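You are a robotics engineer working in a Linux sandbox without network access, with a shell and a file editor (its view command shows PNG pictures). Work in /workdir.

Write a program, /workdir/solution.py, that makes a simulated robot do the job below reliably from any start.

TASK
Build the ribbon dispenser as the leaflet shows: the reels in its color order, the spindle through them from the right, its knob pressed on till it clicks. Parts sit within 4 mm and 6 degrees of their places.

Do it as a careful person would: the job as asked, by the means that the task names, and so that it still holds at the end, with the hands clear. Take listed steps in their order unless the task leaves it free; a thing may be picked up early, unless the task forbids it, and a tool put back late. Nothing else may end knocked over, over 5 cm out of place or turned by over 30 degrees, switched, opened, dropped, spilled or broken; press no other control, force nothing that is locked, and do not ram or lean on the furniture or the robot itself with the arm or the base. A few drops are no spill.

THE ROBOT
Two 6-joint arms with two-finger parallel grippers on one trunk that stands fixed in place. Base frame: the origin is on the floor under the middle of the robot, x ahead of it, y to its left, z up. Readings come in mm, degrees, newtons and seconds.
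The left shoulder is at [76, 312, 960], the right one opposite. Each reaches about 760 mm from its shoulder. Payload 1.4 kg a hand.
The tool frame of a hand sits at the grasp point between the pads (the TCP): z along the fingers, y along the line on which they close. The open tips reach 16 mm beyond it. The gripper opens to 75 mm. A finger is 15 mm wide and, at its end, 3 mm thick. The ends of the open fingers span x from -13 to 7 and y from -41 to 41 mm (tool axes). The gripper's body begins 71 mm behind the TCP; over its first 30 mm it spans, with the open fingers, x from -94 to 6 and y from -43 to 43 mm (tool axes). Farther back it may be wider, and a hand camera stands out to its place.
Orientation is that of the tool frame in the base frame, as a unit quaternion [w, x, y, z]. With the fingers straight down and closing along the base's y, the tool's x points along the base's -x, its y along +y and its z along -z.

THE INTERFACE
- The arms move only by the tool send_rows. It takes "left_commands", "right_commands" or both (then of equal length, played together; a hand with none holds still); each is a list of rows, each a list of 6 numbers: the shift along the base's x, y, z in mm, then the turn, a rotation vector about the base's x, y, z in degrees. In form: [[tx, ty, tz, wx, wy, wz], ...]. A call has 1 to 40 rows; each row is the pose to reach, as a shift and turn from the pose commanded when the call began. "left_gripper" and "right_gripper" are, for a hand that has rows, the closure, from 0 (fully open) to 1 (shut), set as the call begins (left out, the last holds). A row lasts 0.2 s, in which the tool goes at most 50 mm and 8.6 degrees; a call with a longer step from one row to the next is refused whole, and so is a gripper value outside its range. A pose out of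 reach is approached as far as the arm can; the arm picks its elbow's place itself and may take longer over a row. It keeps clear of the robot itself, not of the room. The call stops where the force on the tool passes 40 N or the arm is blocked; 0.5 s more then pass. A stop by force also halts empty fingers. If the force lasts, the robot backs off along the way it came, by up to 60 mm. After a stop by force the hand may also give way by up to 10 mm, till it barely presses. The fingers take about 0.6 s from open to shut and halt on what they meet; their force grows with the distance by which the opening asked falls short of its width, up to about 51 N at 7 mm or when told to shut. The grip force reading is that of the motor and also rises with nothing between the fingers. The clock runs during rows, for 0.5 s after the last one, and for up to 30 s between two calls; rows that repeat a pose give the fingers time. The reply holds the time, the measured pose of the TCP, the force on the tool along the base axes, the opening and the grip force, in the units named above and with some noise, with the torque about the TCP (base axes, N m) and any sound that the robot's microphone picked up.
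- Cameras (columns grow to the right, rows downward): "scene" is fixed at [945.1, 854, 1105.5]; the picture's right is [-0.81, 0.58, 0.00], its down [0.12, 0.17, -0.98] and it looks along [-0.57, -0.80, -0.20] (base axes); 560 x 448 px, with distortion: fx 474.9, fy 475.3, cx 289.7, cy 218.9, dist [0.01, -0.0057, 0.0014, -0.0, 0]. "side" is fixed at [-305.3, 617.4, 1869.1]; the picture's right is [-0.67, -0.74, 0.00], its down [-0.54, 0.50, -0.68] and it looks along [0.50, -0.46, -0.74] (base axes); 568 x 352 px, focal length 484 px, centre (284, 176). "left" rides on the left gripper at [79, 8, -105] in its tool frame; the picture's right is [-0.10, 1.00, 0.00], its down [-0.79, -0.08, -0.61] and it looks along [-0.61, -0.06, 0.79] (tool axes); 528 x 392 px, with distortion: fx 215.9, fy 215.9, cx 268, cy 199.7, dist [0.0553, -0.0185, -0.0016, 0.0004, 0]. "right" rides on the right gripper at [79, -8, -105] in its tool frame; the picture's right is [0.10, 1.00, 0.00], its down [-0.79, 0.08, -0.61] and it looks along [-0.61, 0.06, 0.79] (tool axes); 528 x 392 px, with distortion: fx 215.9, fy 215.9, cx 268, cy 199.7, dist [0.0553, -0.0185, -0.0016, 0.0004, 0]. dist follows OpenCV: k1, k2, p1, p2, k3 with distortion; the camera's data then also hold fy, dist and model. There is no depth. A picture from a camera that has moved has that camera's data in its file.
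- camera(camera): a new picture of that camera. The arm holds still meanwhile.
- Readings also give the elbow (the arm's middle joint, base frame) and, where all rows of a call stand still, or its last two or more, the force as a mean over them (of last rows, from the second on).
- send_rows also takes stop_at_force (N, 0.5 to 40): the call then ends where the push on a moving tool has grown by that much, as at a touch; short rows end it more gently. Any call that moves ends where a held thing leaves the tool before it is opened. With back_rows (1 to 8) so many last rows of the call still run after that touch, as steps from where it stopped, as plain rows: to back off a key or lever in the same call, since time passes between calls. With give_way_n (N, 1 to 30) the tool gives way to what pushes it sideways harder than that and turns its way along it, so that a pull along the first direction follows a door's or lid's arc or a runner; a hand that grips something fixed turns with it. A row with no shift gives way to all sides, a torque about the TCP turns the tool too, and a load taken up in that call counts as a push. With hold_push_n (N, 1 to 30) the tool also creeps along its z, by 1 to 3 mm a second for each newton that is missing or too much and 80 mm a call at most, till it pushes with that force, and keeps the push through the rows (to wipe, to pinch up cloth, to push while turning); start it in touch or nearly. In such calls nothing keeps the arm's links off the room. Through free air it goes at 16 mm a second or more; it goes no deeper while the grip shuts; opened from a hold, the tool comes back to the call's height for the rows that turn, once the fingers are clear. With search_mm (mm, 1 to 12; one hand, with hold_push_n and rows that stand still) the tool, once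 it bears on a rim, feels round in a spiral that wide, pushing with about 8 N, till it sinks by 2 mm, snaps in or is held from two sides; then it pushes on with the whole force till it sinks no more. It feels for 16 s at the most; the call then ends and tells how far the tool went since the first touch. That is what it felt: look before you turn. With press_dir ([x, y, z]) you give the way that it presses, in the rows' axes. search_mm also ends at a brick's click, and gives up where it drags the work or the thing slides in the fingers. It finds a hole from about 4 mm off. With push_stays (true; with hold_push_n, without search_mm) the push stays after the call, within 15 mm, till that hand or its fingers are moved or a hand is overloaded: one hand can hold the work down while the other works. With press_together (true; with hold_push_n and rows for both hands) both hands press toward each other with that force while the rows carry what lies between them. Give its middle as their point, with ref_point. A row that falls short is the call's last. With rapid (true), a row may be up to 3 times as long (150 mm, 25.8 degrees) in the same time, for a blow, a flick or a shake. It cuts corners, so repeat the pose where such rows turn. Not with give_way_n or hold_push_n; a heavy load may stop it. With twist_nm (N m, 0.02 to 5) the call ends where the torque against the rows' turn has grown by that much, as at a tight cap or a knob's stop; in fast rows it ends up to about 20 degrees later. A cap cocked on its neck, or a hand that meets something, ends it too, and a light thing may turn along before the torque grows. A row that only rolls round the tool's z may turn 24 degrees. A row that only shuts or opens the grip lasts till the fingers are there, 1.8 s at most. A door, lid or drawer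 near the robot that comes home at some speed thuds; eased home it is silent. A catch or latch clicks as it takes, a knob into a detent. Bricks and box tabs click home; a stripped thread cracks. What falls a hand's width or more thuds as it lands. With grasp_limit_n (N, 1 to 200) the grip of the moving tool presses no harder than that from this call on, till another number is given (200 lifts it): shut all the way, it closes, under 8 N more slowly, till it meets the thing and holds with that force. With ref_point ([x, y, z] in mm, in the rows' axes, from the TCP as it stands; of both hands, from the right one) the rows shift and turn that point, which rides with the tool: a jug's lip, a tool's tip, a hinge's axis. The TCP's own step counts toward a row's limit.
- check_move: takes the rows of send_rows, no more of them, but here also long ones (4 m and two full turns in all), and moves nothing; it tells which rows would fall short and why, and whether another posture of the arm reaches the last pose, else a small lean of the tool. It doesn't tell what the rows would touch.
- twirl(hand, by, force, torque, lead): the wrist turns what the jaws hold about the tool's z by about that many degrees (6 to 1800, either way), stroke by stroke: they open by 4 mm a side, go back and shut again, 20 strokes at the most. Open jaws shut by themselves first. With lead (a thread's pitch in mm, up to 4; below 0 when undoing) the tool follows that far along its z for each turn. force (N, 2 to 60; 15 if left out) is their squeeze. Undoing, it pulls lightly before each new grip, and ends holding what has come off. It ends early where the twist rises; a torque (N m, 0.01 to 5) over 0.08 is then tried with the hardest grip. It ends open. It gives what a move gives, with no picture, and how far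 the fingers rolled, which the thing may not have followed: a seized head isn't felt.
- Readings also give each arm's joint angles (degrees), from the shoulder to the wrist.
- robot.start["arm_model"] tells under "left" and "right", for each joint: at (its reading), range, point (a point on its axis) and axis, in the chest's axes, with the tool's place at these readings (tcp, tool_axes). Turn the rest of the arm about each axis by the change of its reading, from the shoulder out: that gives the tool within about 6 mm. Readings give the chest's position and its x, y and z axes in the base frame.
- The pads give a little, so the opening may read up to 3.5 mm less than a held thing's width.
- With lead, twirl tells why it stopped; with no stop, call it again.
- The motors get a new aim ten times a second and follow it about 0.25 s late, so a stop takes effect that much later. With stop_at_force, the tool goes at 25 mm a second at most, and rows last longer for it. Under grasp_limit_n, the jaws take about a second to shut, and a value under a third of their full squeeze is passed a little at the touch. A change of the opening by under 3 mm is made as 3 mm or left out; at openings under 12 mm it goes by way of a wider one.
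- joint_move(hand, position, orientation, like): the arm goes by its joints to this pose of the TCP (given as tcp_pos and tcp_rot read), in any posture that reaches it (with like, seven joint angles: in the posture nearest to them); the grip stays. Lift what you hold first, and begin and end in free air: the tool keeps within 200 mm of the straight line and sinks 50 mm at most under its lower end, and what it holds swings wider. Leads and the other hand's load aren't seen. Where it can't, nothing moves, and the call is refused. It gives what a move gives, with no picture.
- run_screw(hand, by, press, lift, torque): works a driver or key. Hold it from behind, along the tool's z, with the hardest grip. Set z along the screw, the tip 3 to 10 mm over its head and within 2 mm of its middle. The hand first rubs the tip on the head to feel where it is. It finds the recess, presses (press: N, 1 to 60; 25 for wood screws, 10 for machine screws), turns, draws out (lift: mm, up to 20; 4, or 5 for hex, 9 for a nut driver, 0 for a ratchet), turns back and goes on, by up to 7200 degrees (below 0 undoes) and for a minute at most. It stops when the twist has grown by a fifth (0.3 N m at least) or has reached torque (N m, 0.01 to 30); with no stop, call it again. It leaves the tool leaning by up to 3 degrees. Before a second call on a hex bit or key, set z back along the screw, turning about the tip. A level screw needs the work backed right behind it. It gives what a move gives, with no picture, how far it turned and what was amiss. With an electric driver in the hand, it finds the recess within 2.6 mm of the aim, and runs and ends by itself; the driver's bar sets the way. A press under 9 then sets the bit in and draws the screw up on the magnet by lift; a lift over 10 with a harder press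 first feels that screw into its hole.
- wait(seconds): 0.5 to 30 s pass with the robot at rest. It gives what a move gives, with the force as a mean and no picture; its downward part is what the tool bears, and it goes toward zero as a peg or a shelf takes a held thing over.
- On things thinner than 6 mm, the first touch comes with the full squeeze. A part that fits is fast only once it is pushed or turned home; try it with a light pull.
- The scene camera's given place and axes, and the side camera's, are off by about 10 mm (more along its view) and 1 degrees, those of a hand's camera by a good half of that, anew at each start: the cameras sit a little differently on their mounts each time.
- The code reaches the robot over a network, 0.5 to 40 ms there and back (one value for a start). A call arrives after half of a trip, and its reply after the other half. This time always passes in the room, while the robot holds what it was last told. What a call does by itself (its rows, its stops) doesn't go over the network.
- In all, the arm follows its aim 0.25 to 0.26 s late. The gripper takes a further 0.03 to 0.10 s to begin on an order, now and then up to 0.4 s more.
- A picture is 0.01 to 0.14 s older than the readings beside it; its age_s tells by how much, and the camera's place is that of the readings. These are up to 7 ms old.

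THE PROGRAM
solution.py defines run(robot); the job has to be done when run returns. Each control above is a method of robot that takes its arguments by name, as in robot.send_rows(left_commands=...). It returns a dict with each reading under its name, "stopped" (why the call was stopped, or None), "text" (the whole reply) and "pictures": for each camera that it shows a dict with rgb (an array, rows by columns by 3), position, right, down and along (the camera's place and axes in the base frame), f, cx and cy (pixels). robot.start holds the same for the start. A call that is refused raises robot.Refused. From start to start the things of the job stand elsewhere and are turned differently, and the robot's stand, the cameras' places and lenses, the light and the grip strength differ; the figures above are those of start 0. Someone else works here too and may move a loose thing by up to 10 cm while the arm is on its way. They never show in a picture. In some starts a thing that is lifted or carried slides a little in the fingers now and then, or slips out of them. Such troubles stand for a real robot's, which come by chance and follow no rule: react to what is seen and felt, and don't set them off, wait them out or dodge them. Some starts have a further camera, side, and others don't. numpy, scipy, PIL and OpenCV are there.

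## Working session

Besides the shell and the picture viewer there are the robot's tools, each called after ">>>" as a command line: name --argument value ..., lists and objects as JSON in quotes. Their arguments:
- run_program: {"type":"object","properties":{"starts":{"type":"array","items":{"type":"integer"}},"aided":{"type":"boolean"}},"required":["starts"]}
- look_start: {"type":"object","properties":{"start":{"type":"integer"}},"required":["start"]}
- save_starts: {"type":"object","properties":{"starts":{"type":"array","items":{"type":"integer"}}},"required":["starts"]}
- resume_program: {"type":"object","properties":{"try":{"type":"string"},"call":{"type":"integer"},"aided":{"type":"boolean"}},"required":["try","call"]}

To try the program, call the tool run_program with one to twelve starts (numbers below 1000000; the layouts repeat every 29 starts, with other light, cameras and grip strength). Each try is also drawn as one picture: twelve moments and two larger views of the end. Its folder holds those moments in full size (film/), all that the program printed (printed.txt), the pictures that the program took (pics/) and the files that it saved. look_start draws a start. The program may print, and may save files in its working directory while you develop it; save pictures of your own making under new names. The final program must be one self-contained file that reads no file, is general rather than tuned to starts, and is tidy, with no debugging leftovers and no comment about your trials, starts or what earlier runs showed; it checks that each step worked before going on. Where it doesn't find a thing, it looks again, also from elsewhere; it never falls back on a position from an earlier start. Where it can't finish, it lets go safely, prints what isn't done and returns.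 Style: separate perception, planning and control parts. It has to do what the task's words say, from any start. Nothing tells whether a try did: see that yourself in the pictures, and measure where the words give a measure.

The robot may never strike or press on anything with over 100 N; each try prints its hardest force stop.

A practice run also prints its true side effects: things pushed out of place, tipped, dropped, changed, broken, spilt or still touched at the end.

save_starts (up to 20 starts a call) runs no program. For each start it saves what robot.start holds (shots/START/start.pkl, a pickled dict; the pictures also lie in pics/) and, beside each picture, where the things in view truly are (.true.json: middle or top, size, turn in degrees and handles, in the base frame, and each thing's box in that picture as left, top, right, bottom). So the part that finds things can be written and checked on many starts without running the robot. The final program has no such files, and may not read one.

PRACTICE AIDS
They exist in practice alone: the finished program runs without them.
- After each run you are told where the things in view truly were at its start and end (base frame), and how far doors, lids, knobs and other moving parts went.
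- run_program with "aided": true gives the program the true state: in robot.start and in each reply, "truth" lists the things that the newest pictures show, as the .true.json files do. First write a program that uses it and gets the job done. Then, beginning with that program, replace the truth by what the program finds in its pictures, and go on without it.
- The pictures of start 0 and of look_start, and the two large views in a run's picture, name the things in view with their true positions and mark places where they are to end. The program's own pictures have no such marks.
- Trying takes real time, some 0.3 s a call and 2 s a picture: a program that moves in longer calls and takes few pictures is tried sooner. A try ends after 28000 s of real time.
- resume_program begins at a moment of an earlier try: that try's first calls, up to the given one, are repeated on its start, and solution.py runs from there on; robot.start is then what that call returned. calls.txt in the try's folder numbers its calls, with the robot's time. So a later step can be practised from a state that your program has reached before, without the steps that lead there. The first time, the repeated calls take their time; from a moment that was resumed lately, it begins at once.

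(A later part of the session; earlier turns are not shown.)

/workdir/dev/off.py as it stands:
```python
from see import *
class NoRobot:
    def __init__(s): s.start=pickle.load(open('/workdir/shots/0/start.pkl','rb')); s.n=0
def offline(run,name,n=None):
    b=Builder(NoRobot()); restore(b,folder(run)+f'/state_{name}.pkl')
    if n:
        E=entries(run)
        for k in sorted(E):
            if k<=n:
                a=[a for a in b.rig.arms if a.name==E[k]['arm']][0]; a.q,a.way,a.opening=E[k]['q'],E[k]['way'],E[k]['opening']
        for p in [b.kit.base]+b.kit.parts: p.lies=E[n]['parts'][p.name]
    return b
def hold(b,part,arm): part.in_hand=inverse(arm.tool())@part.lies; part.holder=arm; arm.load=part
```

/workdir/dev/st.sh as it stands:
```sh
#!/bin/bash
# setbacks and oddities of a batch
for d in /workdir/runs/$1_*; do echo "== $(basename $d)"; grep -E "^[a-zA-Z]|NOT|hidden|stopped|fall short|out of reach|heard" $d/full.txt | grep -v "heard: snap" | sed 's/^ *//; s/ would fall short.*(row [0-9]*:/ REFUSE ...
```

>>> run_program --starts '[24,8,5,7,10,11,12,14,26,16]' --aided true

```text
start 24: the program ran to its end; ended at 1838 s after 1105 calls; force stops 0; side effects: none; picture: runs/036_start24/film.png
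truly, at the start (base frame, mm): dispenser base middle [605.0, -140.0, 771.0], turned -90.0 degrees; end post middle [655.0, 60.0, 799.0], turned -90.0 degrees; end post middle [655.0, 140.0, 799.0], turned -90.0 degrees; ribbon reel middle [532.0, -311.0, 760.0], turned -162.0 degrees; ribbon reel middle [474.0, 225.0, 760.0], turned -46.0 degrees; ribbon reel middle [533.0, -512.0, 760.0], turned -130.0 degrees; ribbon reel middle [426.0, 61.0, 760.0], turned -100.0 degrees; ribbon reel middle [560.0, 110.0, 760.0], turned -122.0 degrees; reel spindle middle [459.0, -145.0, 765.0], turned -180.0 degrees; top rail middle [753.0, -483.0, 757.0], turned -12.0 degrees; spindle knob middle [437.0, -404.0, 759.0], turned 62.0 degrees
truly, at the end (base frame, mm): dispenser base middle [606.0, -140.0, 771.0], turned -90.0 degrees; end post middle [606.0, -222.0, 805.0], turned -89.0 degrees; end post middle [606.0, -58.0, 805.0], turned -90.0 degrees; ribbon reel middle [606.0, -83.0, 802.0], turned 0.0 degrees; ribbon reel middle [606.0, -112.0, 803.0], turned 0.0 degrees; ribbon reel middle [606.0, -139.0, 802.0], turned 0.0 degrees; ribbon reel middle [606.0, -167.0, 802.0], turned 180.0 degrees; ribbon reel middle [605.0, -196.0, 802.0], turned 180.0 degrees; reel spindle middle [606.0, -144.0, 802.0], turned -180.0 degrees; top rail middle [754.0, -483.0, 757.0], turned -12.0 degrees; spindle knob middle [606.0, -42.0, 802.0], turned 0.0 degrees
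top rail: the top rail can't be reached
top rail: the top rail can't be reached
top rail: the top rail can't be reached
top rail: the top rail can't be reached
top rail: the top rail can't be reached
top rail: the top rail can't be reached
GIVEUP the top rail is not fitted
calls 1105 pictures 223 real 1351
seated: ['rig', 'lef', 'red', 'yel', 'blu', 'pin', 'gre', 'spi', 'kno']

start 8: the program ran to its end; ended at 1313 s after 671 calls; force stops 0; side effects: none; picture: runs/036_start8/film.png
truly, at the start (base frame, mm): dispenser base middle [610.0, -91.0, 771.0], turned -90.0 degrees; end post middle [659.0, 110.0, 799.0], turned -90.0 degrees; end post middle [658.0, 190.0, 799.0], turned -90.0 degrees; ribbon reel middle [535.0, -290.0, 760.0], turned -133.0 degrees; ribbon reel middle [475.0, 256.0, 760.0], turned 52.0 degrees; ribbon reel middle [500.0, -479.0, 760.0], turned 177.0 degrees; ribbon reel middle [439.0, 111.0, 760.0], turned -124.0 degrees; ribbon reel middle [563.0, 159.0, 760.0], turned -122.0 degrees; reel spindle middle [465.0, -97.0, 765.0], turned -180.0 degrees; top rail middle [723.0, -242.0, 755.0], turned -83.0 degrees; spindle knob middle [455.0, -343.0, 759.0], turned -135.0 degrees
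truly, at the end (base frame, mm): dispenser base middle [610.0, -91.0, 771.0], turned -90.0 degrees; end post middle [610.0, -172.0, 805.0], turned -90.0 degrees; end post middle [609.0, -8.0, 805.0], turned -89.0 degrees; ribbon reel middle [610.0, -34.0, 802.0], turned -180.0 degrees; ribbon reel middle [610.0, -62.0, 802.0], turned -175.0 degrees; ribbon reel middle [610.0, -90.0, 802.0], turned -180.0 degrees; ribbon reel middle [610.0, -118.0, 802.0], turned -180.0 degrees; ribbon reel middle [611.0, -146.0, 802.0], turned -180.0 degrees; reel spindle middle [610.0, -94.0, 802.0], turned -180.0 degrees; top rail middle [610.0, -90.0, 849.0], turned -90.0 degrees; spindle knob middle [609.0, 9.0, 802.0], turned -180.0 degrees
calls 671 pictures 154 real 974
seated: ['rig', 'lef', 'red', 'yel', 'blu', 'pin', 'gre', 'spi', 'kno', 'top']

start 5: the program ran to its end; ended at 1013 s after 515 calls; force stops 0; side effects: none; picture: runs/036_start5/film.png
truly, at the start (base frame, mm): dispenser base middle [455.0, 10.0, 771.0], turned -90.0 degrees; end post middle [505.0, 210.0, 799.0], turned -90.0 degrees; end post middle [505.0, 290.0, 799.0], turned -90.0 degrees; ribbon reel middle [403.0, -187.0, 760.0], turned 33.0 degrees; ribbon reel middle [341.0, 388.0, 760.0], turned -65.0 degrees; ribbon reel middle [398.0, -378.0, 760.0], turned 34.0 degrees; ribbon reel middle [299.0, 225.0, 760.0], turned 7.0 degrees; ribbon reel middle [410.0, 260.0, 760.0], turned -122.0 degrees; reel spindle middle [309.0, 5.0, 765.0], turned -180.0 degrees; top rail middle [586.0, -310.0, 758.0], turned -172.0 degrees; spindle knob middle [278.0, -223.0, 759.0], turned -18.0 degrees; ribbon dispenser board middle [415.0, 10.0, 752.0], turned -90.0 degrees
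truly, at the end (base frame, mm): dispenser base middle [455.0, 10.0, 771.0], turned -90.0 degrees; end post middle [455.0, -71.0, 805.0], turned -90.0 degrees; end post middle [455.0, 92.0, 805.0], turned -90.0 degrees; ribbon reel middle [455.0, 67.0, 802.0], turned 0.0 degrees; ribbon reel middle [455.0, 39.0, 802.0], turned -180.0 degrees; ribbon reel middle [455.0, 10.0, 802.0], turned -180.0 degrees; ribbon reel middle [455.0, -18.0, 802.0], turned 0.0 degrees; ribbon reel middle [455.0, -45.0, 802.0], turned 0.0 degrees; reel spindle middle [455.0, 7.0, 802.0], turned -180.0 degrees; top rail middle [455.0, 11.0, 849.0], turned -90.0 degrees; spindle knob middle [455.0, 110.0, 802.0], turned -180.0 degrees
calls 515 pictures 125 real 840
seated: ['rig', 'lef', 'red', 'yel', 'blu', 'pin', 'gre', 'spi', 'kno', 'top']

start 7: the program ran to its end; ended at 1108 s after 572 calls; force stops 0; side effects: none; picture: runs/036_start7/film.png
truly, at the start (base frame, mm): dispenser base middle [509.0, -48.0, 771.0], turned -91.0 degrees; end post middle [561.0, 152.0, 799.0], turned -91.0 degrees; end post middle [562.0, 232.0, 799.0], turned -91.0 degrees; ribbon reel middle [466.0, -267.0, 760.0], turned 89.0 degrees; ribbon reel middle [410.0, 245.0, 760.0], turned 93.0 degrees; ribbon reel middle [495.0, -438.0, 760.0], turned 150.0 degrees; ribbon reel middle [331.0, 127.0, 760.0], turned -122.0 degrees; ribbon reel middle [466.0, 169.0, 760.0], turned 86.0 degrees; reel spindle middle [363.0, -52.0, 765.0], turned 179.0 degrees; top rail middle [620.0, -325.0, 755.0], turned 8.0 degrees; spindle knob middle [375.0, -377.0, 759.0], turned 124.0 degrees; ribbon dispenser board middle [469.0, -47.0, 752.0], turned -91.0 degrees
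truly, at the end (base frame, mm): dispenser base middle [509.0, -48.0, 771.0], turned -91.0 degrees; end post middle [508.0, -129.0, 805.0], turned -91.0 degrees; end post middle [509.0, 35.0, 805.0], turned -91.0 degrees; ribbon reel middle [509.0, 8.0, 802.0], turned -1.0 degrees; ribbon reel middle [509.0, -19.0, 802.0], turned -1.0 degrees; ribbon reel middle [509.0, -47.0, 802.0], turned 179.0 degrees; ribbon reel middle [509.0, -75.0, 802.0], turned 179.0 degrees; ribbon reel middle [508.0, -103.0, 802.0], turned 179.0 degrees; reel spindle middle [509.0, -51.0, 802.0], turned 179.0 degrees; top rail middle [508.0, -47.0, 849.0], turned 89.0 degrees; spindle knob middle [510.0, 52.0, 802.0], turned -1.0 degrees
green reel: the green reel is 79 mm and 0 degrees from where it was
calls 572 pictures 139 real 916
seated: ['rig', 'lef', 'red', 'yel', 'blu', 'pin', 'gre', 'spi', 'kno', 'top']

start 10: the program ran to its end; ended at 1178 s after 634 calls; force stops 0; side effects: none; picture: runs/036_start10/film.png
truly, at the start (base frame, mm): dispenser base middle [498.0, -133.0, 771.0], turned -90.0 degrees; end post middle [548.0, 67.0, 799.0], turned -90.0 degrees; end post middle [548.0, 147.0, 799.0], turned -90.0 degrees; ribbon reel middle [488.0, -318.0, 760.0], turned 82.0 degrees; ribbon reel middle [426.0, 266.0, 760.0], turned 103.0 degrees; ribbon reel middle [473.0, -437.0, 760.0], turned 158.0 degrees; ribbon reel middle [343.0, 100.0, 760.0], turned -169.0 degrees; ribbon reel middle [453.0, 117.0, 760.0], turned -122.0 degrees; reel spindle middle [352.0, -138.0, 765.0], turned 180.0 degrees; top rail middle [617.0, -449.0, 756.0], turned 133.0 degrees; spindle knob middle [390.0, -340.0, 759.0], turned -74.0 degrees
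truly, at the end (base frame, mm): dispenser base middle [498.0, -171.0, 771.0], turned -91.0 degrees; end post middle [497.0, -253.0, 805.0], turned -91.0 degrees; end post middle [499.0, -89.0, 805.0], turned -91.0 degrees; ribbon reel middle [499.0, -115.0, 802.0], turned -1.0 degrees; ribbon reel middle [499.0, -143.0, 802.0], turned 179.0 degrees; ribbon reel middle [498.0, -171.0, 802.0], turned 179.0 degrees; ribbon reel middle [498.0, -199.0, 803.0], turned 179.0 degrees; ribbon reel middle [498.0, -227.0, 802.0], turned 179.0 degrees; reel spindle middle [498.0, -175.0, 802.0], turned 179.0 degrees; top rail middle [498.0, -171.0, 849.0], turned -91.0 degrees; spindle knob middle [499.0, -73.0, 802.0], turned 179.0 degrees; ribbon dispenser board middle [457.0, -133.0, 752.0], turned -90.0 degrees
red reel: the base is not seen where it should be
spindle: the spindle does not find its way in
calls 634 pictures 178 real 1007
seated: ['rig', 'lef', 'red', 'yel', 'blu', 'pin', 'gre', 'spi', 'kno', 'top']

start 11: the program ran to its end; ended at 1077 s after 570 calls; force stops 0; side effects: none; picture: runs/036_start11/film.png
truly, at the start (base frame, mm): dispenser base middle [448.0, -42.0, 771.0], turned -89.0 degrees; end post middle [496.0, 158.0, 799.0], turned -89.0 degrees; end post middle [495.0, 238.0, 799.0], turned -89.0 degrees; ribbon reel middle [385.0, -267.0, 760.0], turned 166.0 degrees; ribbon reel middle [332.0, 292.0, 760.0], turned -176.0 degrees; ribbon reel middle [337.0, -378.0, 760.0], turned 164.0 degrees; ribbon reel middle [287.0, 152.0, 760.0], turned -160.0 degrees; ribbon reel middle [400.0, 207.0, 760.0], turned -121.0 degrees; reel spindle middle [302.0, -49.0, 765.0], turned -179.0 degrees; top rail middle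 [547.0, -353.0, 755.0], turned 2.0 degrees; spindle knob middle [300.0, -266.0, 759.0], turned -103.0 degrees; ribbon dispenser board middle [408.0, -43.0, 752.0], turned -89.0 degrees
truly, at the end (base frame, mm): dispenser base middle [448.0, -42.0, 771.0], turned -90.0 degrees; end post middle [448.0, -124.0, 805.0], turned -90.0 degrees; end post middle [447.0, 40.0, 805.0], turned -90.0 degrees; ribbon reel middle [447.0, 15.0, 802.0], turned -180.0 degrees; ribbon reel middle [447.0, -13.0, 802.0], turned -180.0 degrees; ribbon reel middle [448.0, -42.0, 802.0], turned -180.0 degrees; ribbon reel middle [448.0, -70.0, 802.0], turned 0.0 degrees; ribbon reel middle [448.0, -97.0, 802.0], turned -180.0 degrees; reel spindle middle [448.0, -46.0, 802.0], turned -180.0 degrees; top rail middle [447.0, -42.0, 849.0], turned 90.0 degrees; spindle knob middle [447.0, 57.0, 802.0], turned 0.0 degrees
green reel: the green reel is 90 mm and 0 degrees from where it was
calls 570 pictures 136 real 889
seated: ['rig', 'lef', 'red', 'yel', 'blu', 'pin', 'gre', 'spi', 'kno', 'top']

start 12: the program ran to its end; ended at 1058 s after 557 calls; force stops 0; side effects: none; picture: runs/036_start12/film.png
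truly, at the start (base frame, mm): dispenser base middle [505.0, -90.0, 771.0], turned -90.0 degrees; end post middle [555.0, 110.0, 799.0], turned -90.0 degrees; end post middle [555.0, 190.0, 799.0], turned -90.0 degrees; ribbon reel middle [530.0, -277.0, 760.0], turned -169.0 degrees; ribbon reel middle [375.0, 270.0, 760.0], turned 176.0 degrees; ribbon reel middle [457.0, -371.0, 760.0], turned 66.0 degrees; ribbon reel middle [324.0, 73.0, 760.0], turned -12.0 degrees; ribbon reel middle [460.0, 160.0, 760.0], turned -122.0 degrees; reel spindle middle [359.0, -95.0, 765.0], turned -180.0 degrees; top rail middle [639.0, -369.0, 756.0], turned -17.0 degrees; spindle knob middle [357.0, -305.0, 759.0], turned -168.0 degrees; ribbon dispenser board middle [465.0, -90.0, 752.0], turned -90.0 degrees
truly, at the end (base frame, mm): dispenser base middle [505.0, -90.0, 771.0], turned -90.0 degrees; end post middle [505.0, -172.0, 805.0], turned -90.0 degrees; end post middle [505.0, -8.0, 805.0], turned -90.0 degrees; ribbon reel middle [505.0, -33.0, 802.0], turned -180.0 degrees; ribbon reel middle [505.0, -61.0, 802.0], turned 179.0 degrees; ribbon reel middle [505.0, -89.0, 802.0], turned 0.0 degrees; ribbon reel middle [505.0, -117.0, 802.0], turned -180.0 degrees; ribbon reel middle [505.0, -146.0, 802.0], turned 0.0 degrees; reel spindle middle [505.0, -93.0, 802.0], turned -180.0 degrees; top rail middle [506.0, -90.0, 849.0], turned 90.0 degrees; spindle knob middle [505.0, 9.0, 802.0], turned 0.0 degrees; ribbon dispenser board middle [465.0, -90.0, 752.0], turned -90.0 degrees
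calls 557 pictures 133 real 860
seated: ['rig', 'lef', 'red', 'yel', 'blu', 'pin', 'gre', 'spi', 'kno', 'top']

start 14: the program ran to its end; ended at 1159 s after 671 calls; force stops 0; side effects: none; picture: runs/036_start14/film.png
truly, at the start (base frame, mm): dispenser base middle [553.0, 22.0, 771.0], turned -89.0 degrees; end post middle [601.0, 222.0, 799.0], turned -89.0 degrees; end post middle [600.0, 302.0, 799.0], turned -89.0 degrees; ribbon reel middle [495.0, -221.0, 760.0], turned 0.0 degrees; ribbon reel middle [469.0, 367.0, 760.0], turned 153.0 degrees; ribbon reel middle [537.0, -305.0, 760.0], turned 10.0 degrees; ribbon reel middle [421.0, 221.0, 760.0], turned -158.0 degrees; ribbon reel middle [524.0, 276.0, 760.0], turned 6.0 degrees; reel spindle middle [407.0, 15.0, 765.0], turned -179.0 degrees; top rail middle [687.0, -310.0, 758.0], turned -153.0 degrees; spindle knob middle [359.0, -255.0, 759.0], turned 114.0 degrees
truly, at the end (base frame, mm): dispenser base middle [553.0, 22.0, 771.0], turned -89.0 degrees; end post middle [553.0, -60.0, 805.0], turned -90.0 degrees; end post middle [552.0, 104.0, 805.0], turned -90.0 degrees; ribbon reel middle [552.0, 79.0, 802.0], turned 1.0 degrees; ribbon reel middle [552.0, 50.0, 802.0], turned -179.0 degrees; ribbon reel middle [553.0, 22.0, 802.0], turned 1.0 degrees; ribbon reel middle [553.0, -6.0, 802.0], turned 1.0 degrees; ribbon reel middle [553.0, -34.0, 802.0], turned 1.0 degrees; reel spindle middle [552.0, 18.0, 802.0], turned -179.0 degrees; top rail middle [552.0, 22.0, 849.0], turned -90.0 degrees; spindle knob middle [551.0, 121.0, 802.0], turned -179.0 degrees
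spindle: the spindle does not find its way in
calls 671 pictures 181 real 954
seated: ['rig', 'lef', 'red', 'yel', 'blu', 'pin', 'gre', 'spi', 'kno', 'top']

start 26: the program ran to its end; ended at 1188 s after 592 calls; force stops 0; side effects: none; picture: runs/036_start26/film.png
truly, at the start (base frame, mm): dispenser base middle [555.0, 10.0, 771.0], turned -90.0 degrees; end post middle [605.0, 210.0, 799.0], turned -90.0 degrees; end post middle [605.0, 290.0, 799.0], turned -90.0 degrees; ribbon reel middle [549.0, -172.0, 760.0], turned 103.0 degrees; ribbon reel middle [419.0, 331.0, 760.0], turned -126.0 degrees; ribbon reel middle [551.0, -303.0, 760.0], turned -98.0 degrees; ribbon reel middle [367.0, 222.0, 760.0], turned -179.0 degrees; ribbon reel middle [510.0, 260.0, 760.0], turned -122.0 degrees; reel spindle middle [409.0, 4.0, 765.0], turned -180.0 degrees; top rail middle [652.0, -258.0, 762.0], turned 98.0 degrees; spindle knob middle [415.0, -230.0, 759.0], turned 90.0 degrees
truly, at the end (base frame, mm): dispenser base middle [555.0, 10.0, 771.0], turned -90.0 degrees; end post middle [555.0, -72.0, 805.0], turned -90.0 degrees; end post middle [555.0, 92.0, 805.0], turned -90.0 degrees; ribbon reel middle [555.0, 67.0, 802.0], turned 180.0 degrees; ribbon reel middle [555.0, 39.0, 802.0], turned 180.0 degrees; ribbon reel middle [555.0, 10.0, 802.0], turned 0.0 degrees; ribbon reel middle [555.0, -18.0, 802.0], turned 0.0 degrees; ribbon reel middle [555.0, -47.0, 802.0], turned 180.0 degrees; reel spindle middle [555.0, 6.0, 802.0], turned 180.0 degrees; top rail middle [554.0, 10.0, 849.0], turned -90.0 degrees; spindle knob middle [555.0, 108.0, 802.0], turned 180.0 degrees
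blue reel: the blue reel is 75 mm and 0 degrees from where it was
calls 592 pictures 136 real 912
seated: ['rig', 'lef', 'red', 'yel', 'blu', 'pin', 'gre', 'spi', 'kno', 'top']

start 16: the program ran to its end; ended at 1026 s after 547 calls; force stops 0; side effects: none; picture: runs/036_start16/film.png
truly, at the start (base frame, mm): dispenser base middle [455.0, 10.0, 771.0], turned -90.0 degrees; end post middle [505.0, 210.0, 799.0], turned -90.0 degrees; end post middle [505.0, 290.0, 799.0], turned -90.0 degrees; ribbon reel middle [435.0, -202.0, 760.0], turned -82.0 degrees; ribbon reel middle [341.0, 356.0, 760.0], turned -91.0 degrees; ribbon reel middle [482.0, -371.0, 760.0], turned 139.0 degrees; ribbon reel middle [370.0, 170.0, 760.0], turned -59.0 degrees; ribbon reel middle [403.0, 279.0, 760.0], turned 16.0 degrees; reel spindle middle [309.0, 5.0, 765.0], turned -180.0 degrees; top rail middle [563.0, -159.0, 755.0], turned 96.0 degrees; spindle knob middle [358.0, -242.0, 759.0], turned 158.0 degrees
truly, at the end (base frame, mm): dispenser base middle [455.0, 10.0, 771.0], turned -90.0 degrees; end post middle [456.0, -72.0, 805.0], turned -90.0 degrees; end post middle [455.0, 92.0, 805.0], turned -90.0 degrees; ribbon reel middle [455.0, 66.0, 802.0], turned -180.0 degrees; ribbon reel middle [455.0, 39.0, 802.0], turned -180.0 degrees; ribbon reel middle [455.0, 11.0, 802.0], turned 0.0 degrees; ribbon reel middle [455.0, -19.0, 802.0], turned -180.0 degrees; ribbon reel middle [455.0, -45.0, 802.0], turned 0.0 degrees; reel spindle middle [455.0, 7.0, 802.0], turned -180.0 degrees; top rail middle [456.0, 10.0, 849.0], turned 90.0 degrees; spindle knob middle [455.0, 109.0, 802.0], turned 0.0 degrees
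right post: a move ended early (out of reach)
blue reel: a move ended early (out of reach)
calls 547 pictures 131 real 863
seated: ['rig', 'lef', 'red', 'yel', 'blu', 'pin', 'gre', 'spi', 'kno', 'top']
```

```bash
cd /workdir && M=900 dev/st.sh 036 && cat src/h_planning.py
```

```text
== 036_start10
[143] base NOT SURE;red reel: the base is not seen where it should be;spindle: the spindle does not find its way in;[493] spindle hidden;[493] NOT SEEN SEATED spindle tips [-0.1 0.7 0.7] turn [0.4 0.0 -0.1] base [1.1 -38.2 -0.4];[626] knob hidden;calls 634 pictures 178 real 1007;

== 036_start11
[301] green reel NOT SURE;green reel: the green reel is 90 mm and 0 degrees from where it was;[340] left hand REFUSED the arm would meet the other arm;calls 570 pictures 136 real 889;

== 036_start12
[428] look left NOT located 226 0.80;[432] look left NOT located 109 0.47;[438] spindle hidden;[438] NOT SEEN SEATED spindle tips [0.1 0.6 0.2] turn [-0.0 0.0 0.2] base [0.1 0.2 0.2];[549] knob hidden;calls 557 pictures 133 real 860;

== 036_start14
spindle: the spindle does not find its way in;[618] top rail hidden;calls 671 pictures 181 real 954;

== 036_start16
[60] left hand out of reach, approached as far as the arm can: row 1 (row 1: the arm would meet the other arm;right post: a move ended early (out of reach);[251] left hand out of reach, approached as far as the arm can: row 6 (row 6: the arm would meet the other arm;blue reel: a move ended early (out of reach);[539] spindle hidden;calls 547 pictures 131 real 863;

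== 036_start24
[40] top rail NOT SURE;right post: the right post does not find its way in;left post: the left post does not find its way in;[1000] spindle hidden;[1000] NOT SEEN SEATED spindle tips [1.4 0.3 0.4] turn [0.0 0.0 -0.3] base [0.1 -0.1 0.0];top rail: the top rail can't be reached;GIVEUP the top rail is not fitted;calls 1105 pictures 223 real 1351;

== 036_start26
[219] blue reel NOT SURE;blue reel: the blue reel is 75 mm and 0 degrees from where it was;[584] knob hidden;calls 592 pictures 136 real 912;

== 036_start5
[507] spindle hidden;calls 515 pictures 125 real 840;

== 036_start7
[40] spindle NOT SURE;[207] left hand REFUSED the arm would meet the other arm;[317] green reel NOT SURE;green reel: the green reel is 79 mm and 0 degrees from where it was;[387] spindle NOT SURE;calls 572 pictures 139 real 916;

== 036_start8
[147] right hand REFUSED the arm would meet the other arm;[491] knob held NOT SURE;calls 671 pictures 154 real 974;

# ======================================================================================
# Planning: keeping clear, routes, viewpoints, and how each part gets to its seat
# ======================================================================================

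# A shape to keep clear of, with an extra margin for what is not known about it.
Obstacle = namedtuple("Obstacle", "shape pose margin")

BENCH = [Obstacle(Shape([(corners, "grey")], skin_step=400), np.eye(4), margin) for corners, margin in (
    (box([-160, 160], [-420, 420], [-60, 0]), 0), (box([-215, 900], [-900, 900], [-90, TABLE_TOP]), 0),
    (box([0, 500], [460, 900], [TABLE_TOP, 90]), 5), (box([230, 600], [-900, -480], [TABLE_TOP, 15]), 0))] + [Obstacle(LEAFLET, np.eye(4), 3)]
TRUNK = Shape([(box([-200, 140], [-400, 400], [780, 860]), "grey")]
              + [(lathe((35, 860), (35, 1000), count=8) + [60, 300 * side, 0], "grey") for side in (1, -1)], skin_step=200)
FAR = 30.0


def aimed(place, yaw=0, tilt=0, roll=0):
    """A tool pose with the fingers down, tilted away from the robot, swung round by yaw and rolled about the fingers."""
    return shifted(turn(EZ, yaw) @ turn(EY, -tilt) @ turn(EZ, roll) @ turn(EY, 180), place)


def backed(tool, distance):
    return tool @ pose(-distance * EZ)


def hand_bodies(tool, opening):
    """The shapes of a hand; what lies farther from the fingertips is less sure to be where it is meant to be."""
    return [Obstacle(shape, T, 0 if shape in FINGERS.values() else 6) for shape, T in hand_shapes(tool, opening)]


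def arm_bodies(arm, q, opening, load=None, as_read=False):
    """The shapes of an arm at one set of joint angles or at many, with a part in its hand.

    as_read places them as the robot's own guard against its other arm does: by the readings, in its base frame.
    """
    frames = chain(arm.side, q) if as_read else arm.model.frames(q)
    tool = frames[..., 6, :, :]
    links = [Obstacle(WRIST_LINK, frames[..., 3, :, :], 6), Obstacle(FOREARM_LINK, frames[..., 2, :, :], 6)]
    return hand_bodies(tool, opening) + links + ([Obstacle(load.shape, tool @ load.in_hand, 0)] if load else [])


def clearance(bodies, obstacles):
    """For bodies that each have a stack of poses: how far they keep from the obstacles at each, up to about FAR."""
    count = len(bodies[0].pose)
    gaps = np.full(count, FAR)
    middles = np.array([apply(body.pose, [body.shape.middle])[:, 0] for body in bodies])
    reach = np.array([body.shape.radius + body.margin for body in bodies])[:, None]
    for shape, T, margin in obstacles if count else ():
        back = inverse(T)
        least = shape.distance(apply(back, middles), 400.0) - reach - margin
        for k in np.flatnonzero((least < gaps).any(1)):
            rows = np.flatnonzero((least[k] < gaps) & (gaps > -4))
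            if len(rows):
                margins = margin + bodies[k].margin
                distances = shape.distance(apply(back @ bodies[k].pose[rows], bodies[k].shape.cloud), FAR + margins)
                gaps[rows] = np.minimum(gaps[rows], distances.min(1) - margins)
    return gaps


def shortfall(value, least, wanted):
    """A cost that is nothing from the wanted value up, grows below it, and is endless under the least."""
    return np.where(value < least, np.inf, 3 * np.clip((wanted - value) / (wanted - least), 0, 1) ** 2)


class Planner:
    """Plans moves for the rig's arms among the things of the kit."""

    def __init__(self, rig, kit):
        self.rig, self.kit = rig, kit
        self.random = np.random.default_rng(0)

    def obstacles(self, arm, *without):
        """What an arm has to keep clear of, but for the other arm and some parts. Seated reels give a little."""
        parts = [part for part in [self.kit.base] + self.kit.parts if part.lies is not None and not part.holder and part not in without]
        return ([Obstacle(part.shape, part.lies, -3 if part.seated and part in self.kit.reels else 0) for part in parts]
                + [Obstacle(shape, np.eye(4), 0) for shape in FIXTURES] + BENCH + [Obstacle(TRUNK, arm.model.stand, 14)])

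    def other_arm(self, arm, margin=6, later=(), as_read=False):
        """The other arm's shapes as it stands, and at joint angles that it will have later."""
        other = self.rig.other(arm)
        return [body._replace(margin=body.margin + margin) for q in [other.q, *later]
                for body in arm_bodies(other, q, other.opening, None if as_read else other.load, as_read)]

    def gauge(self, arm, margin=6, later=()):
        """A function that gives the arm's clearance from everything for a stack of joint angles."""
        obstacles, guarded = self.obstacles(arm) + self.other_arm(arm, margin, later), self.other_arm(arm, margin, later, True)
        near = origin(chain(-arm.side, self.rig.other(arm).q)[6])

        def gaps(q):
            result = clearance(arm_bodies(arm, q, arm.opening, arm.load), obstacles)
            rows = (norm(origin(chain(arm.side, q)[:, 6]) - near) > 90) & (result > -4)
            result[rows] = np.minimum(result[rows], clearance(arm_bodies(arm, q[rows], arm.opening, as_read=True), guarded))
            return result
        return gaps

    def rest(self, arm):
        """Joint angles at which an arm is out of the way."""
        return joints_for(arm.side, aimed([300, 380 * arm.side, 1020], 0, 15))[0]

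    def _leg_is_clear(self, arm, start, end, gaps, ends):
        """Whether a straight line in joint space keeps clear; near the route's ends it needs no more room than they have."""
        tools = chain(arm.side, np.linspace(start, end, 5))[:, 6]
        count = int(max(norm(np.diff(origin(tools), axis=0)).sum() / 14, abs(end - start).max() / 4)) + 2
        q = np.linspace(start, end, count)
        places = origin(arm.model.frames(q)[:, 6])
        return (gaps(q) >= np.min([np.minimum(gap - 1 + 0.1 * norm(places - place), 16) for place, gap in ends], 0)).all()

    def route(self, arm, goal):
        """Corners in joint space of a clear way to the goal, or None."""
        gaps, both = self.gauge(arm), np.array([arm.q, goal])
        tools = arm.model.frames(both)[:, 6]
        ends = list(zip(origin(tools), gaps(both)))
        if ends[1][1] < -2:
            return None

        def beside(k):
            poses = np.array([shifted(backed(tools[k], back), up * EZ) for back, up in ((0, 40), (40, 20), (0, 90), (60, 80), (30, 160))])
            return [[]] + [[q] for q in arm.model.joints_for(poses)[arm.model.room(poses) > 2]]

        middles = both.mean(0) + self.random.normal(size=(25, 6)) * [20, 20, 20, 30, 25, 40]
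        middles = [[q] for q in np.vstack([self.rest(arm), middles]) if joint_room(q) > 5]
        ways = [first + middle + last + [goal] for first in beside(0) for last in beside(1) for middle in [[]] + middles]
        ways.sort(key=lambda way: abs(np.diff([arm.q] + way, axis=0) * [3, 3, 3, 1, 1, 0.5]).max(1).sum() + 15 * len(way))
        known, refused = {}, 0
        for way in ways:
            legs = [(a.tobytes() + b.tobytes(), a, b) for a, b in zip([arm.q] + way, way)]
            if all(known.get(key, True) for key, _, _ in legs) and len(known) < 250 and refused < 5:
                for key, a, b in legs:
                    if key not in known:
                        known[key] = self._leg_is_clear(arm, a, b, gaps, ends)
                    if not known[key]:
                        break
                else:
                    if arm.may_swing(way):
                        return way
                    refused += 1
        return None

    def viewpoints(self, arm, points, hiding, beside=(), downward=40, later=()):
        """Joint angles, best first, from which an arm's camera sees these points near and from another side than the eyes beside."""
        middle = points.mean(0)
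        size = norm(points - middle).max()
        azimuth, height, distance = np.radians(np.mgrid[0:360:15, 15:80:12, 0:4].reshape(3, -1))
        distance = max(185, 2.2 * size) + np.degrees(distance) * 58
        outward = np.c_[np.cos(azimuth) * np.cos(height), np.sin(azimuth) * np.cos(height), np.sin(height)]
        eyes = middle + outward * distance[:, None]
        offs = np.array([turn(EZ, roll) @ turn(EY, aside) @ turn(EX, -off) for roll in (0, -35, 35) for aside in (0, -18, 18) for off in (17, 26)])
        tools = pose(eyes, frame(-outward, EZ))[:, None] @ offs @ inverse(arm.model.mount)
        room = arm.model.room(tools)
        cost = shortfall(room, 4, 12) / 6 + np.log(distance / 185)[:, None] * 2 + ((np.degrees(height) - downward) / 35)[:, None] ** 2
        cost += np.linspace(0, 0.2, len(offs))
        gaps = self.gauge(arm, 20, later)
        for shape, T, margin in self.obstacles(arm) + self.other_arm(arm, 20, later):
            cost[shape.distance(apply(inverse(T), eyes), 100.0) < 45 + margin] = np.inf
        for k in np.flatnonzero(np.isfinite(cost).any(1)):
            hidden = np.zeros(len(points), bool)
            for shape, T in hiding:
                hidden |= shape.hides(apply(inverse(T), eyes[k]), apply(inverse(T), points), 2)
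            alike = max([1 - np.sin(np.radians(angle_between(outward[k], eye - middle))) for eye in beside], default=0)
            cost[k] += 4 * hidden.mean() + 2.5 * alike + 0.1 * np.argsort(np.argsort(cost[k]))
        order = np.argsort(cost, axis=None)[:min(np.isfinite(cost).sum(), 2400)]
        for first in range(0, len(order), 60):
            q = arm.model.joints_for(tools.reshape(-1, 4, 4)[order[first:first + 60]])
            yield from q[gaps(q) > 14]
```

```bash
cd /workdir && cat src/i_transfer.py dev/rk.py
```

```text
# An arm with one of its grasps on a part, and what it costs to come by it or to finish with it.
Hold = namedtuple("Hold", "arm grasp cost")

# A change of hold: who takes the part, with the part at which pose, in the air or from the mat.
Change = namedtuple("Change", "taker station in_air")

STAND_OFF = 45.0
LIFT = 30.0


def open_width(grasp, spare=22):
    return min(grasp.width + spare, 75)


def lowest_point(tools, opening):
    return np.min([apply(T, shape.corners)[..., 2].min(1) - margin for shape, T, margin in hand_bodies(tools, opening)], 0)


class Transfer:
    """Chooses how a part gets to its seat: with one grasp, or changed from hand to hand or by way of the mat."""

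    def __init__(self, planner, part):
        self.planner, self.part, self.kind, self.kit = planner, part, part.kind, planner.kit
        self.arms = planner.rig.arms
        self.obstacles = {arm: planner.obstacles(arm, part) for arm in self.arms}
        self.grasps = [grasp._replace(tool=alike @ grasp.tool) for grasp in self.kind.grasps for alike in self.kind.symmetries]

    def _strain(self, arm, ways, openings, wanted=6.0, keep=None):
        """What it costs an arm to pass through each row of tool poses, for nearness to its joints' ends and to things."""
        cost = shortfall(arm.model.room(ways).min(1), 1.5, 11) + shortfall(origin(ways[:, 0] @ arm.model.mount)[:, 2], 10, 60)
        rows = np.argsort(cost)[:min(np.isfinite(cost).sum(), keep or len(cost))]
        cost[np.setdiff1d(np.arange(len(cost)), rows)] = np.inf
        for step in range(ways.shape[1]):
            rows = rows[np.isfinite(cost[rows])]
            bodies = arm_bodies(arm, arm.model.joints_for(ways[rows, step]), openings[rows])
            cost[rows] += shortfall(clearance(bodies, self.obstacles[arm]), 0.5, wanted) / (1 + step)
        return cost

    def present_hold(self):
        return Hold(self.part.holder, self.part.grasp._replace(tool=inverse(self.part.in_hand)), 0)

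    def _take_cost(self, arm, tools, grasps):
        ways = np.stack([tools, backed(tools, STAND_OFF), shifted(tools, self.way_out())], 1)
        return self._strain(arm, ways, np.array([open_width(grasp) for grasp in grasps]))

    def way_out(self):
        """The shift that frees the part from where it lies: back along its way in if it is on that, else up."""
        way_in = self.kit.way_in(self.part)
        if self.kit.guided(self.part) and way_in[2] > -0.5:
            return -way_in * (self.kind.entry - self.kit.progress(self.part)[0] + 15)
        return LIFT * EZ

    def seat_way(self, tools):
        """For poses of the tool with the part at home: those, and the poses on the way in and after letting go."""
        way_in = self.kit.way_in(self.part)
        return np.stack([tools, shifted(tools, -way_in * (self.kind.entry + self.kind.lead)), shifted(tools, -way_in * self.kind.entry / 2),
                         backed(tools, 30)], -3)

    def _seat_cost(self, arm, tools, grasps):
        return self._strain(arm, self.seat_way(tools), np.array([grasp.width + 4 for grasp in grasps]))

    def _holds(self, T, cost_of, grasps):
        """Each arm's best holds on the part at a pose, one for each grasp whatever the part's symmetry."""
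        holds, count = [], len(self.kind.symmetries)
        grasps = [grasp._replace(tool=alike @ grasp.tool) for grasp in grasps for alike in self.kind.symmetries]
        for arm in self.arms:
            costs = cost_of(arm, T @ np.array([grasp.tool for grasp in grasps]), grasps) + [grasp.cost for grasp in grasps]
            best = costs.reshape(-1, count).argmin(1) + np.arange(0, len(grasps), count)
            holds += [Hold(arm, grasps[k], costs[k]) for k in best if np.isfinite(costs[k])]
        return holds

    def _alike(self, holds):
        """The best of the holds that only the part's symmetry tells apart."""
        best = {}
        for hold in sorted(holds, key=lambda hold: hold.cost):
            best.setdefault((hold.arm, self._family(hold.grasp)), hold)
        return list(best.values())

    def _family(self, grasp):
        return min(tuple(np.round(T[:3].ravel(), 1) + 0.0) for T in self.kind.symmetries @ grasp.tool)

    def _spread(self, holds):
        return [hold._replace(grasp=hold.grasp._replace(tool=T)) for hold in holds for T in self.kind.symmetries @ hold.grasp.tool]

    def seat_for(self):
        """The best pose of the tool with the held part at home, and its cost."""
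        arm, grasp, _ = self.present_hold()
        tools = self.kit.home(self.part) @ self.kind.symmetries @ grasp.tool
        costs = self._seat_cost(arm, tools, [grasp] * len(tools))
        return tools[np.argmin(costs)], costs.min()

    def hold_in_seat(self, arm):
        """The best grasp for one arm on the part where it lies, without taking it away."""
        tools = self.part.lies @ np.array([grasp.tool for grasp in self.grasps])
        costs = self._strain(arm, np.stack([tools, backed(tools, STAND_OFF)], 1), np.array([open_width(grasp) for grasp in self.grasps]))
        costs += [grasp.cost for grasp in self.grasps] + 2 * (1 - tools[:, :3, 2] @ self.part.lies[:3, 2])
        if not np.isfinite(costs).any():
            raise Setback(f"the {self.part.name} can't be held in its seat")
        return self.grasps[np.argmin(costs)]

    def _air_stations(self, count=1500):
        """Poses of the part at which it may change hands, low over the mat, and their costs."""
        random = self.planner.random
        places = apply(self.arms[0].model.stand, random.uniform([340, -130, 749 + 95], [470, 130, 749 + 200], (count, 3)))
        places[:, 0] = np.clip(places[:, 0], -100, 20)
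        poses = pose(places, Rotation.random(count, rng=random).as_matrix())
        return poses, places[:, 2] / 200 + 6 * (self.kind is KNOB_KIND)

    def _mat_stations(self, rests, grasp):
        """Poses in which the part may be laid on a free piece of the mat, with this grasp uppermost, and their costs."""
        rests = np.array([min(rest @ self.kind.symmetries, key=lambda T: (T @ grasp.tool)[2, 2]) for rest in rests])
        places = np.mgrid[-100:101:40, -320:321:40, 0:1].reshape(3, -1).T
        poses = (shifted(turn(EZ, np.arange(0, 360, 20.0))[:, None], places).reshape(-1, 1, 4, 4) @ rests).reshape(-1, 4, 4)
        poses = poses[(abs(apply(poses, self.kind.shape.corners[::5])[..., :2]) < MAT_HALF - 15).all((1, 2))]
        poses = poses[self.planner.random.permutation(len(poses))[:1500]]
        bench = {id(obstacle) for obstacle in BENCH}
        gaps = clearance([Obstacle(self.kind.shape, poses, 0)], [o for o in self.obstacles[self.arms[0]] if id(o) not in bench])
        may_roll = self.kind.round & (abs(poses[:, 2, 2]) < 0.5)
        return poses[gaps > 15], (shortfall(gaps, 15, FAR) / 3 + 2.5 + 3 * may_roll)[gaps > 15]

    def spot_aside(self, hold):
        """Where the part can be let go of on the mat from this hold, or as near over it as the fingers allow."""
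        arm, opening, (stations, costs) = hold.arm, open_width(hold.grasp, 16), self._mat_stations(self.kind.rests, hold.grasp)
        tools = stations @ hold.grasp.tool
        raised = np.maximum(2 - lowest_point(tools, opening), 0)
        tools = shifted(tools, np.outer(raised, EZ))
        ways = np.stack([tools, backed(tools, STAND_OFF), shifted(tools, LIFT * EZ)], 1)
        costs = costs + raised / 2 + shortfall(arm.model.room(ways).min(1), 5, 16)
        rows = np.argsort(costs)[:40]
        costs = costs[rows] + self._strain(arm, ways[rows], np.full(len(rows), opening))
        if not np.isfinite(costs).any():
            raise Setback(f"no place is found to lay the {self.part.name} down")
        return tools[rows[np.argmin(costs)]] @ inverse(hold.grasp.tool)

    def _reach(self, holds, stations, air):
        """What each hold costs at each station as far as the joints and the mat tell."""
        table = np.zeros((len(holds), len(stations)))
        for k, hold in enumerate(holds):
            tools = stations @ hold.grasp.tool
            table[k] = shortfall(hold.arm.model.room(tools), 5, 16)
            lowest = lowest_point(tools, hold.grasp.width + 10)
            table[k] += shortfall(lowest, 15, 35) if air else shortfall(lowest, 0.5, 4)
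            table[k] += np.maximum((tools @ hold.arm.model.mount)[:, 2, 2] + 0.6, 0) * 2
        return table

    def _hands_apart(self, giver, takers):
        """What it costs to have one hand on the part while each of some others comes for it, or the first draws back."""
        tools = np.array([taker.grasp.tool for taker in takers])
        openings = np.array([open_width(taker.grasp) for taker in takers])
        held = hand_bodies(giver.grasp.tool, giver.grasp.width) + hand_bodies(backed(giver.grasp.tool, 10), open_width(giver.grasp, 14))[:2]
        gaps = clearance(hand_bodies(tools, openings), held)
        near = gaps > 0
        gaps[near] = np.minimum(gaps[near], clearance(hand_bodies(tools[near], np.array([t.grasp.width for t in takers])[near])[:2], held))
        return shortfall(gaps, 3, 18)

    def _station_cost(self, giver, taker, station, air):
        """The full cost of one change of hold."""
        give, take = station @ giver.grasp.tool, station @ taker.grasp.tool
        raised = give if air else shifted(give, LIFT * EZ)
        cost = self._strain(giver.arm, np.array([[give, backed(give, STAND_OFF), raised]]), np.array([open_width(giver.grasp, 14)]), 20 if air else 6)
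        raised = take if air else shifted(take, LIFT * EZ)
        cost += self._strain(taker.arm, np.array([[take, backed(take, STAND_OFF), raised]]), np.array([open_width(taker.grasp)]), 20 if air else 6)
        if air and np.isfinite(cost[0]):
            standing = arm_bodies(giver.arm, giver.arm.model.joints_for(give), giver.grasp.width)
            coming = arm_bodies(taker.arm, taker.arm.model.joints_for(np.array([take, backed(take, STAND_OFF)])), open_width(taker.grasp))
            cost += shortfall(clearance(coming[2:], standing[2:]).min(), 12, FAR)
            cost += shortfall(clearance([Obstacle(self.kind.shape, station[None], 0)], self.obstacles[giver.arm]), 15, FAR)
        return cost[0]

    def _changes(self, givers, takers):
        """The cheapest changes of hold at first sight, as (cost, giver, taker, station, in the air)."""
        options, rests = [], self.kind.rests[:1] if self.part in self.kit.reels else self.kind.rests
        for air, (stations, costs) in ((True, self._air_stations()), (False, self._mat_stations(rests, givers[0].grasp))):
            give = self._reach(givers, stations, air)
            usable = np.isfinite(give).any(0)
            stations, costs, give = stations[usable], costs[usable], give[:, usable]
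            take = self._reach(takers, stations, air) + np.array([taker.cost for taker in takers])[:, None]
            for giver, row in zip(givers, give):
                total = giver.cost + row + costs + take
                if air:
                    rows = [k for k, taker in enumerate(takers) if taker.arm is not giver.arm and np.isfinite(total[k]).any()]
                    apart_cost = np.full(len(takers), np.inf)
                    apart_cost[rows] = self._hands_apart(giver, [takers[k] for k in rows]) if rows else 0
                    total += apart_cost[:, None]
                for k, s in zip(*np.unravel_index(np.argsort(total, axis=None)[:12], total.shape)):
                    if np.isfinite(total[k, s]):
                        options.append((total[k, s], total[k, s] - row[s] - take[k, s] + takers[k].cost, giver, takers[k], stations[s], air))
        return sorted(options, key=lambda option: option[0])

    def _best_change(self, givers, takers):
        best = (np.inf,)
        for k, (rough, fixed, giver, taker, station, air) in enumerate(self._changes(givers, takers)[:60] if givers and takers else ()):
            if rough < best[0] or k < 8:
                best = min(best, (max(rough, fixed + self._station_cost(giver, taker, station, air)), giver, taker, station, air), key=lambda b: b[0])
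        return best

    def plan(self, changes=0):
        """The next hold and the change that follows it, or None to go straight to the seat. The more changes so far, the sooner None."""
        part = self.part
        starts = [self.present_hold()] if part.holder else self._alike(self._holds(part.lies, self._take_cost, self.kind.grasps))
        if not starts:
            raise OutOfReach(f"the {part.name} can't be taken where it lies")
        finals = self._alike(self._holds(self.kit.home(part), self._seat_cost, [grasp for grasp in self.kind.grasps if grasp.final]))
        if part is self.kit.knob:
            finals = [hold for hold in finals if hold.arm.side > 0]
        seat_costs = {(hold.arm, self._family(hold.grasp)): hold.cost - hold.grasp.cost for hold in finals}
        if part.holder:
            allowed = part.grasp.final and any(hold.arm is part.holder for hold in finals)
            direct = [(self.seat_for()[1] if allowed else np.inf, starts[0])]
        else:
            direct = [(hold.cost + seat_costs.get((hold.arm, self._family(hold.grasp)), np.inf), hold) for hold in starts]
        cost, hold = min(direct, key=lambda option: option[0])
        if cost < 4.5 + 5 * changes:
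            return hold, None
        starts = sorted(starts, key=lambda hold: hold.cost)[:16]
        finals = sorted(finals, key=lambda hold: hold.cost)[:20]
        change = self._best_change(starts, self._spread(finals))
        if np.isfinite(cost) and cost < change[0] + 2:
            return hold, None
        if not np.isfinite(change[0]):
            change = self._best_change(starts, self._spread(self._between(finals)))
        if not np.isfinite(change[0]):
            return starts[0], Change(None, self.spot_aside(starts[0]), False)
        return change[1], Change(*change[2:])

    def _between(self, finals):
        """Holds from which one more change leads to a final one."""
        picks = self.planner.random.permutation(len(self.kind.grasps))[:40]
        holds = [Hold(arm, self.kind.grasps[k], self.kind.grasps[k].cost) for arm in self.arms for k in picks]
        best = {}
        for rough, _, giver, *_ in self._changes(holds, self._spread(finals[:8])):
            best.setdefault(id(giver), giver._replace(cost=rough))
        return list(best.values())[:max(4, 100 // len(self.kind.symmetries))]


# A level push on a part: the part's poses before and after, where it is touched, and the push's direction and length.
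Stroke = namedtuple("Stroke", "before after place way length cost")


class Raking(Transfer):
    """Chooses how the shut fingertips push a part that no grasp reaches."""

    STEP, STEPS = 10.0, 7

    def _slid(self, T, point, way):
        """The poses through which the part slides and turns when this point of it is pushed; it pivots about a fixture that it meets."""
        cloud, poses = self.kind.shape.cloud, [T]
        gyration = (norm((apply(T, cloud) - origin(T))[:, :2]) ** 2).mean()

        def gaps(at):
            return np.min([shape.distance(apply(at, cloud) + 4 * EZ, FAR) for shape in FIXTURES], 0)

        least = min(gaps(T).min() - 0.5, 0)
        for _ in range(self.STEPS):
            lever = np.cross(apply(T, point) - origin(T), way)[2]
            slide = self.STEP / (1 + lever ** 2 / gyration)
            free = nudged(T, np.r_[slide * way, 0, 0, np.degrees(slide * lever / gyration)])
            met = apply(T, cloud)[gaps(free) < least]
            levers = np.cross(apply(T, point) - met, way)[:, 2]
            if not len(met):
                T = free
            elif (levers > 45).all() or (levers < -45).all():
                k = np.argmin(abs(levers))
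                T = pose(met[k]) @ turn(EZ, np.degrees(self.STEP / levers[k])) @ pose(-met[k]) @ T
            else:
                break
            poses.append(T)
        return np.array(poses)

    def _strokes(self, T):
        """Pushes on the sides of the part at a pose, each short of a jam, of anything loose and of the table's edges."""
        shape, strokes = self.kind.shape, {}
        points, normals, cloud = apply(T, shape.skin), shape.normal @ T[:3, :3].T, apply(T, shape.cloud)
        things = [Obstacle(other, at, 0) for other, at in self.kit.things(self.part) + [(LEAFLET, np.eye(4))] if other not in FIXTURES]
        for k in np.flatnonzero(abs(normals[:, 2]) < 0.5):
            way, beside, patch = -unit(normals[k] * [1, 1, 0]), (cloud - points[k]) * [1, 1, 0], tuple(np.r_[shape.skin[k] / 20, shape.normal[k]].round())
            top, across = cloud[norm(beside) < 9, 2].max(), np.cross(beside, way)[:, 2]
            if patch not in strokes and top > 6.5 and min(across.max(), -across.min()) > 10:
                poses = self._slid(T, shape.skin[k], way)
                gaps = clearance([Obstacle(shape, poses, 0)], things)
                inland = ([150, 400] - abs(origin(poses)[:, :2] - [40, 0])).min(1)
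                steps = np.cumprod((gaps[1:] > min(gaps[0] - 0.5, 5)) & (inland[1:] > min(inland[0] - 1, 0))).sum()
                cost = max(11.5 - top, 0) / 2 + way[0] * np.sign(points[k, 0]) + self.planner.random.uniform(3, 4)
                place = np.r_[points[k, :2], np.clip(top - 9, 3.5, 10)]
                strokes[patch] = [Stroke(T, poses[n], place, way, n * self.STEP, cost) for n in range(steps, 1, -3)]
        return sum(strokes.values(), [])

    def _pusher(self, stroke):
        """The best way to make a stroke: its cost, the arm, and the tool's poses at both ends."""
        best = (np.inf, None)
        yaw, tilt, roll, gap = np.array(list(itertools.product((-24, -12, 0, 12, 24), (0, 20, 32, 40, 46, 52), range(-90, 91, 30), (9, 16, 24)))).T
        for arm in self.arms:
            outward = stroke.place - apply(arm.model.stand, [60, 300 * arm.side, 960])
            tools = aimed(0 * EZ, yaw + np.degrees(np.arctan2(outward[1], outward[0])), tilt, roll)
            tips = apply(tools, box([-4, 6], [-3, 3], [16]))
            tools = shifted(tools, stroke.place - np.outer(gap, stroke.way) - np.c_[tips.mean(1)[:, :2], tips[..., 2].min(1)])
            ways, shut = np.stack([tools, shifted(tools, np.outer(gap + stroke.length, stroke.way)), shifted(tools, LIFT * EZ)], 1), 0 * gap
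            costs = tilt / 40 + gap / 20 + self._strain(arm, ways, shut, 3)
            rows = np.isfinite(costs)
            costs[rows] += shortfall(clearance(hand_bodies(tools[rows], shut[rows]), [Obstacle(self.kind.shape, stroke.before, 0)]), 1.5, 4)
            best = min(best, (costs.min(), arm, *ways[np.argmin(costs), :2]), key=lambda option: option[0])
        return best

    def plan(self):
        """The first of the fewest strokes after which the part can be taken, with its arm and the tool's poses at both ends."""
        T, tools = self.part.lies, np.array([grasp.tool for grasp in self.grasps])
        if self.kind.round and abs(T[2, 2]) < 0.5:
            raise Setback(f"the {self.part.name} can't be taken, and would roll away from a push")
        tools = tools[lowest_point(T @ tools, 40) > apply(T, self.kind.shape.corners)[:, 2].min()]

        def onward(start, cost, first):
            for stroke in self._strokes(start):
                remoteness = max(14 - max(arm.model.room(stroke.after @ tools).max() for arm in self.arms), 0)
                yield cost + stroke.cost + remoteness / 20, cost + stroke.cost, stroke, first

        queue, reached, best = list(onward(T, 0, None)), [T], (np.inf, None)
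        while queue and len(reached) < 120:
            hope, cost, stroke, first = queue.pop(np.argmin([entry[0] for entry in queue]))
            if hope > best[0] - 4:
                break
            if norm(difference(np.array(reached), stroke.after) * [1, 1, 1, 2, 2, 2]).min() < 12:
                continue
            effort, *push = self._pusher(stroke)
            if effort < 7:
                cost, first = cost + effort / 2, first or (stroke, *push)
                taking = min([1.5 * hold.cost for hold in self._holds(stroke.after, self._take_cost, self.kind.grasps)] + [hope + 30])
                best = min(best, (cost + taking, first), key=lambda option: option[0])
                reached.append(stroke.after)
                queue += onward(stroke.after, cost, first)
        if best[1] is None:
            raise Setback(f"the {self.part.name} can't be reached")
        return best[1]
from why import *
from off import offline,entries
for s in sys.argv[1:]:
    if '_' in s: b=offline(s,'8',max(entries(s)) if s.startswith('035') else None); kit,pl,part=b.kit,b.planner,b.kit.rail
    else: rig,kit,pl,part=setup(int(s),'top')
    t0=time.time()
    yaw=lambda T:np.degrees(np.arctan2(T[1,1],T[0,1]))%180
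    print(s,origin(part.lies).round(),'%.0f'%yaw(part.lies))
    for it in range(6):
        tr=Transfer(pl,part)
        try:
            hold,ch=tr.plan(); cost=hold.cost; print('   plan',hold.arm.name,desc(part.lies@hold.grasp.tool),bool(ch),'%.1f'%cost); break
        except OutOfReach: pass
        try: st,arm,a,b=Raking(pl,part).plan()
        except Setback as e: print(s,e); break
        print('  ',arm.name,'at',apply(inverse(part.lies),st.place).round(),'dir',st.way.round(1),st.length,desc(a),'->',origin(st.after).round(),'%.0f'%yaw(st.after),'%.0fs'%(time.time()-t0))
        T=st.after; part.lies=pose([*origin(T)[:2],max(6,T[2,3])],frame(EZ,T[:3,1]))
```

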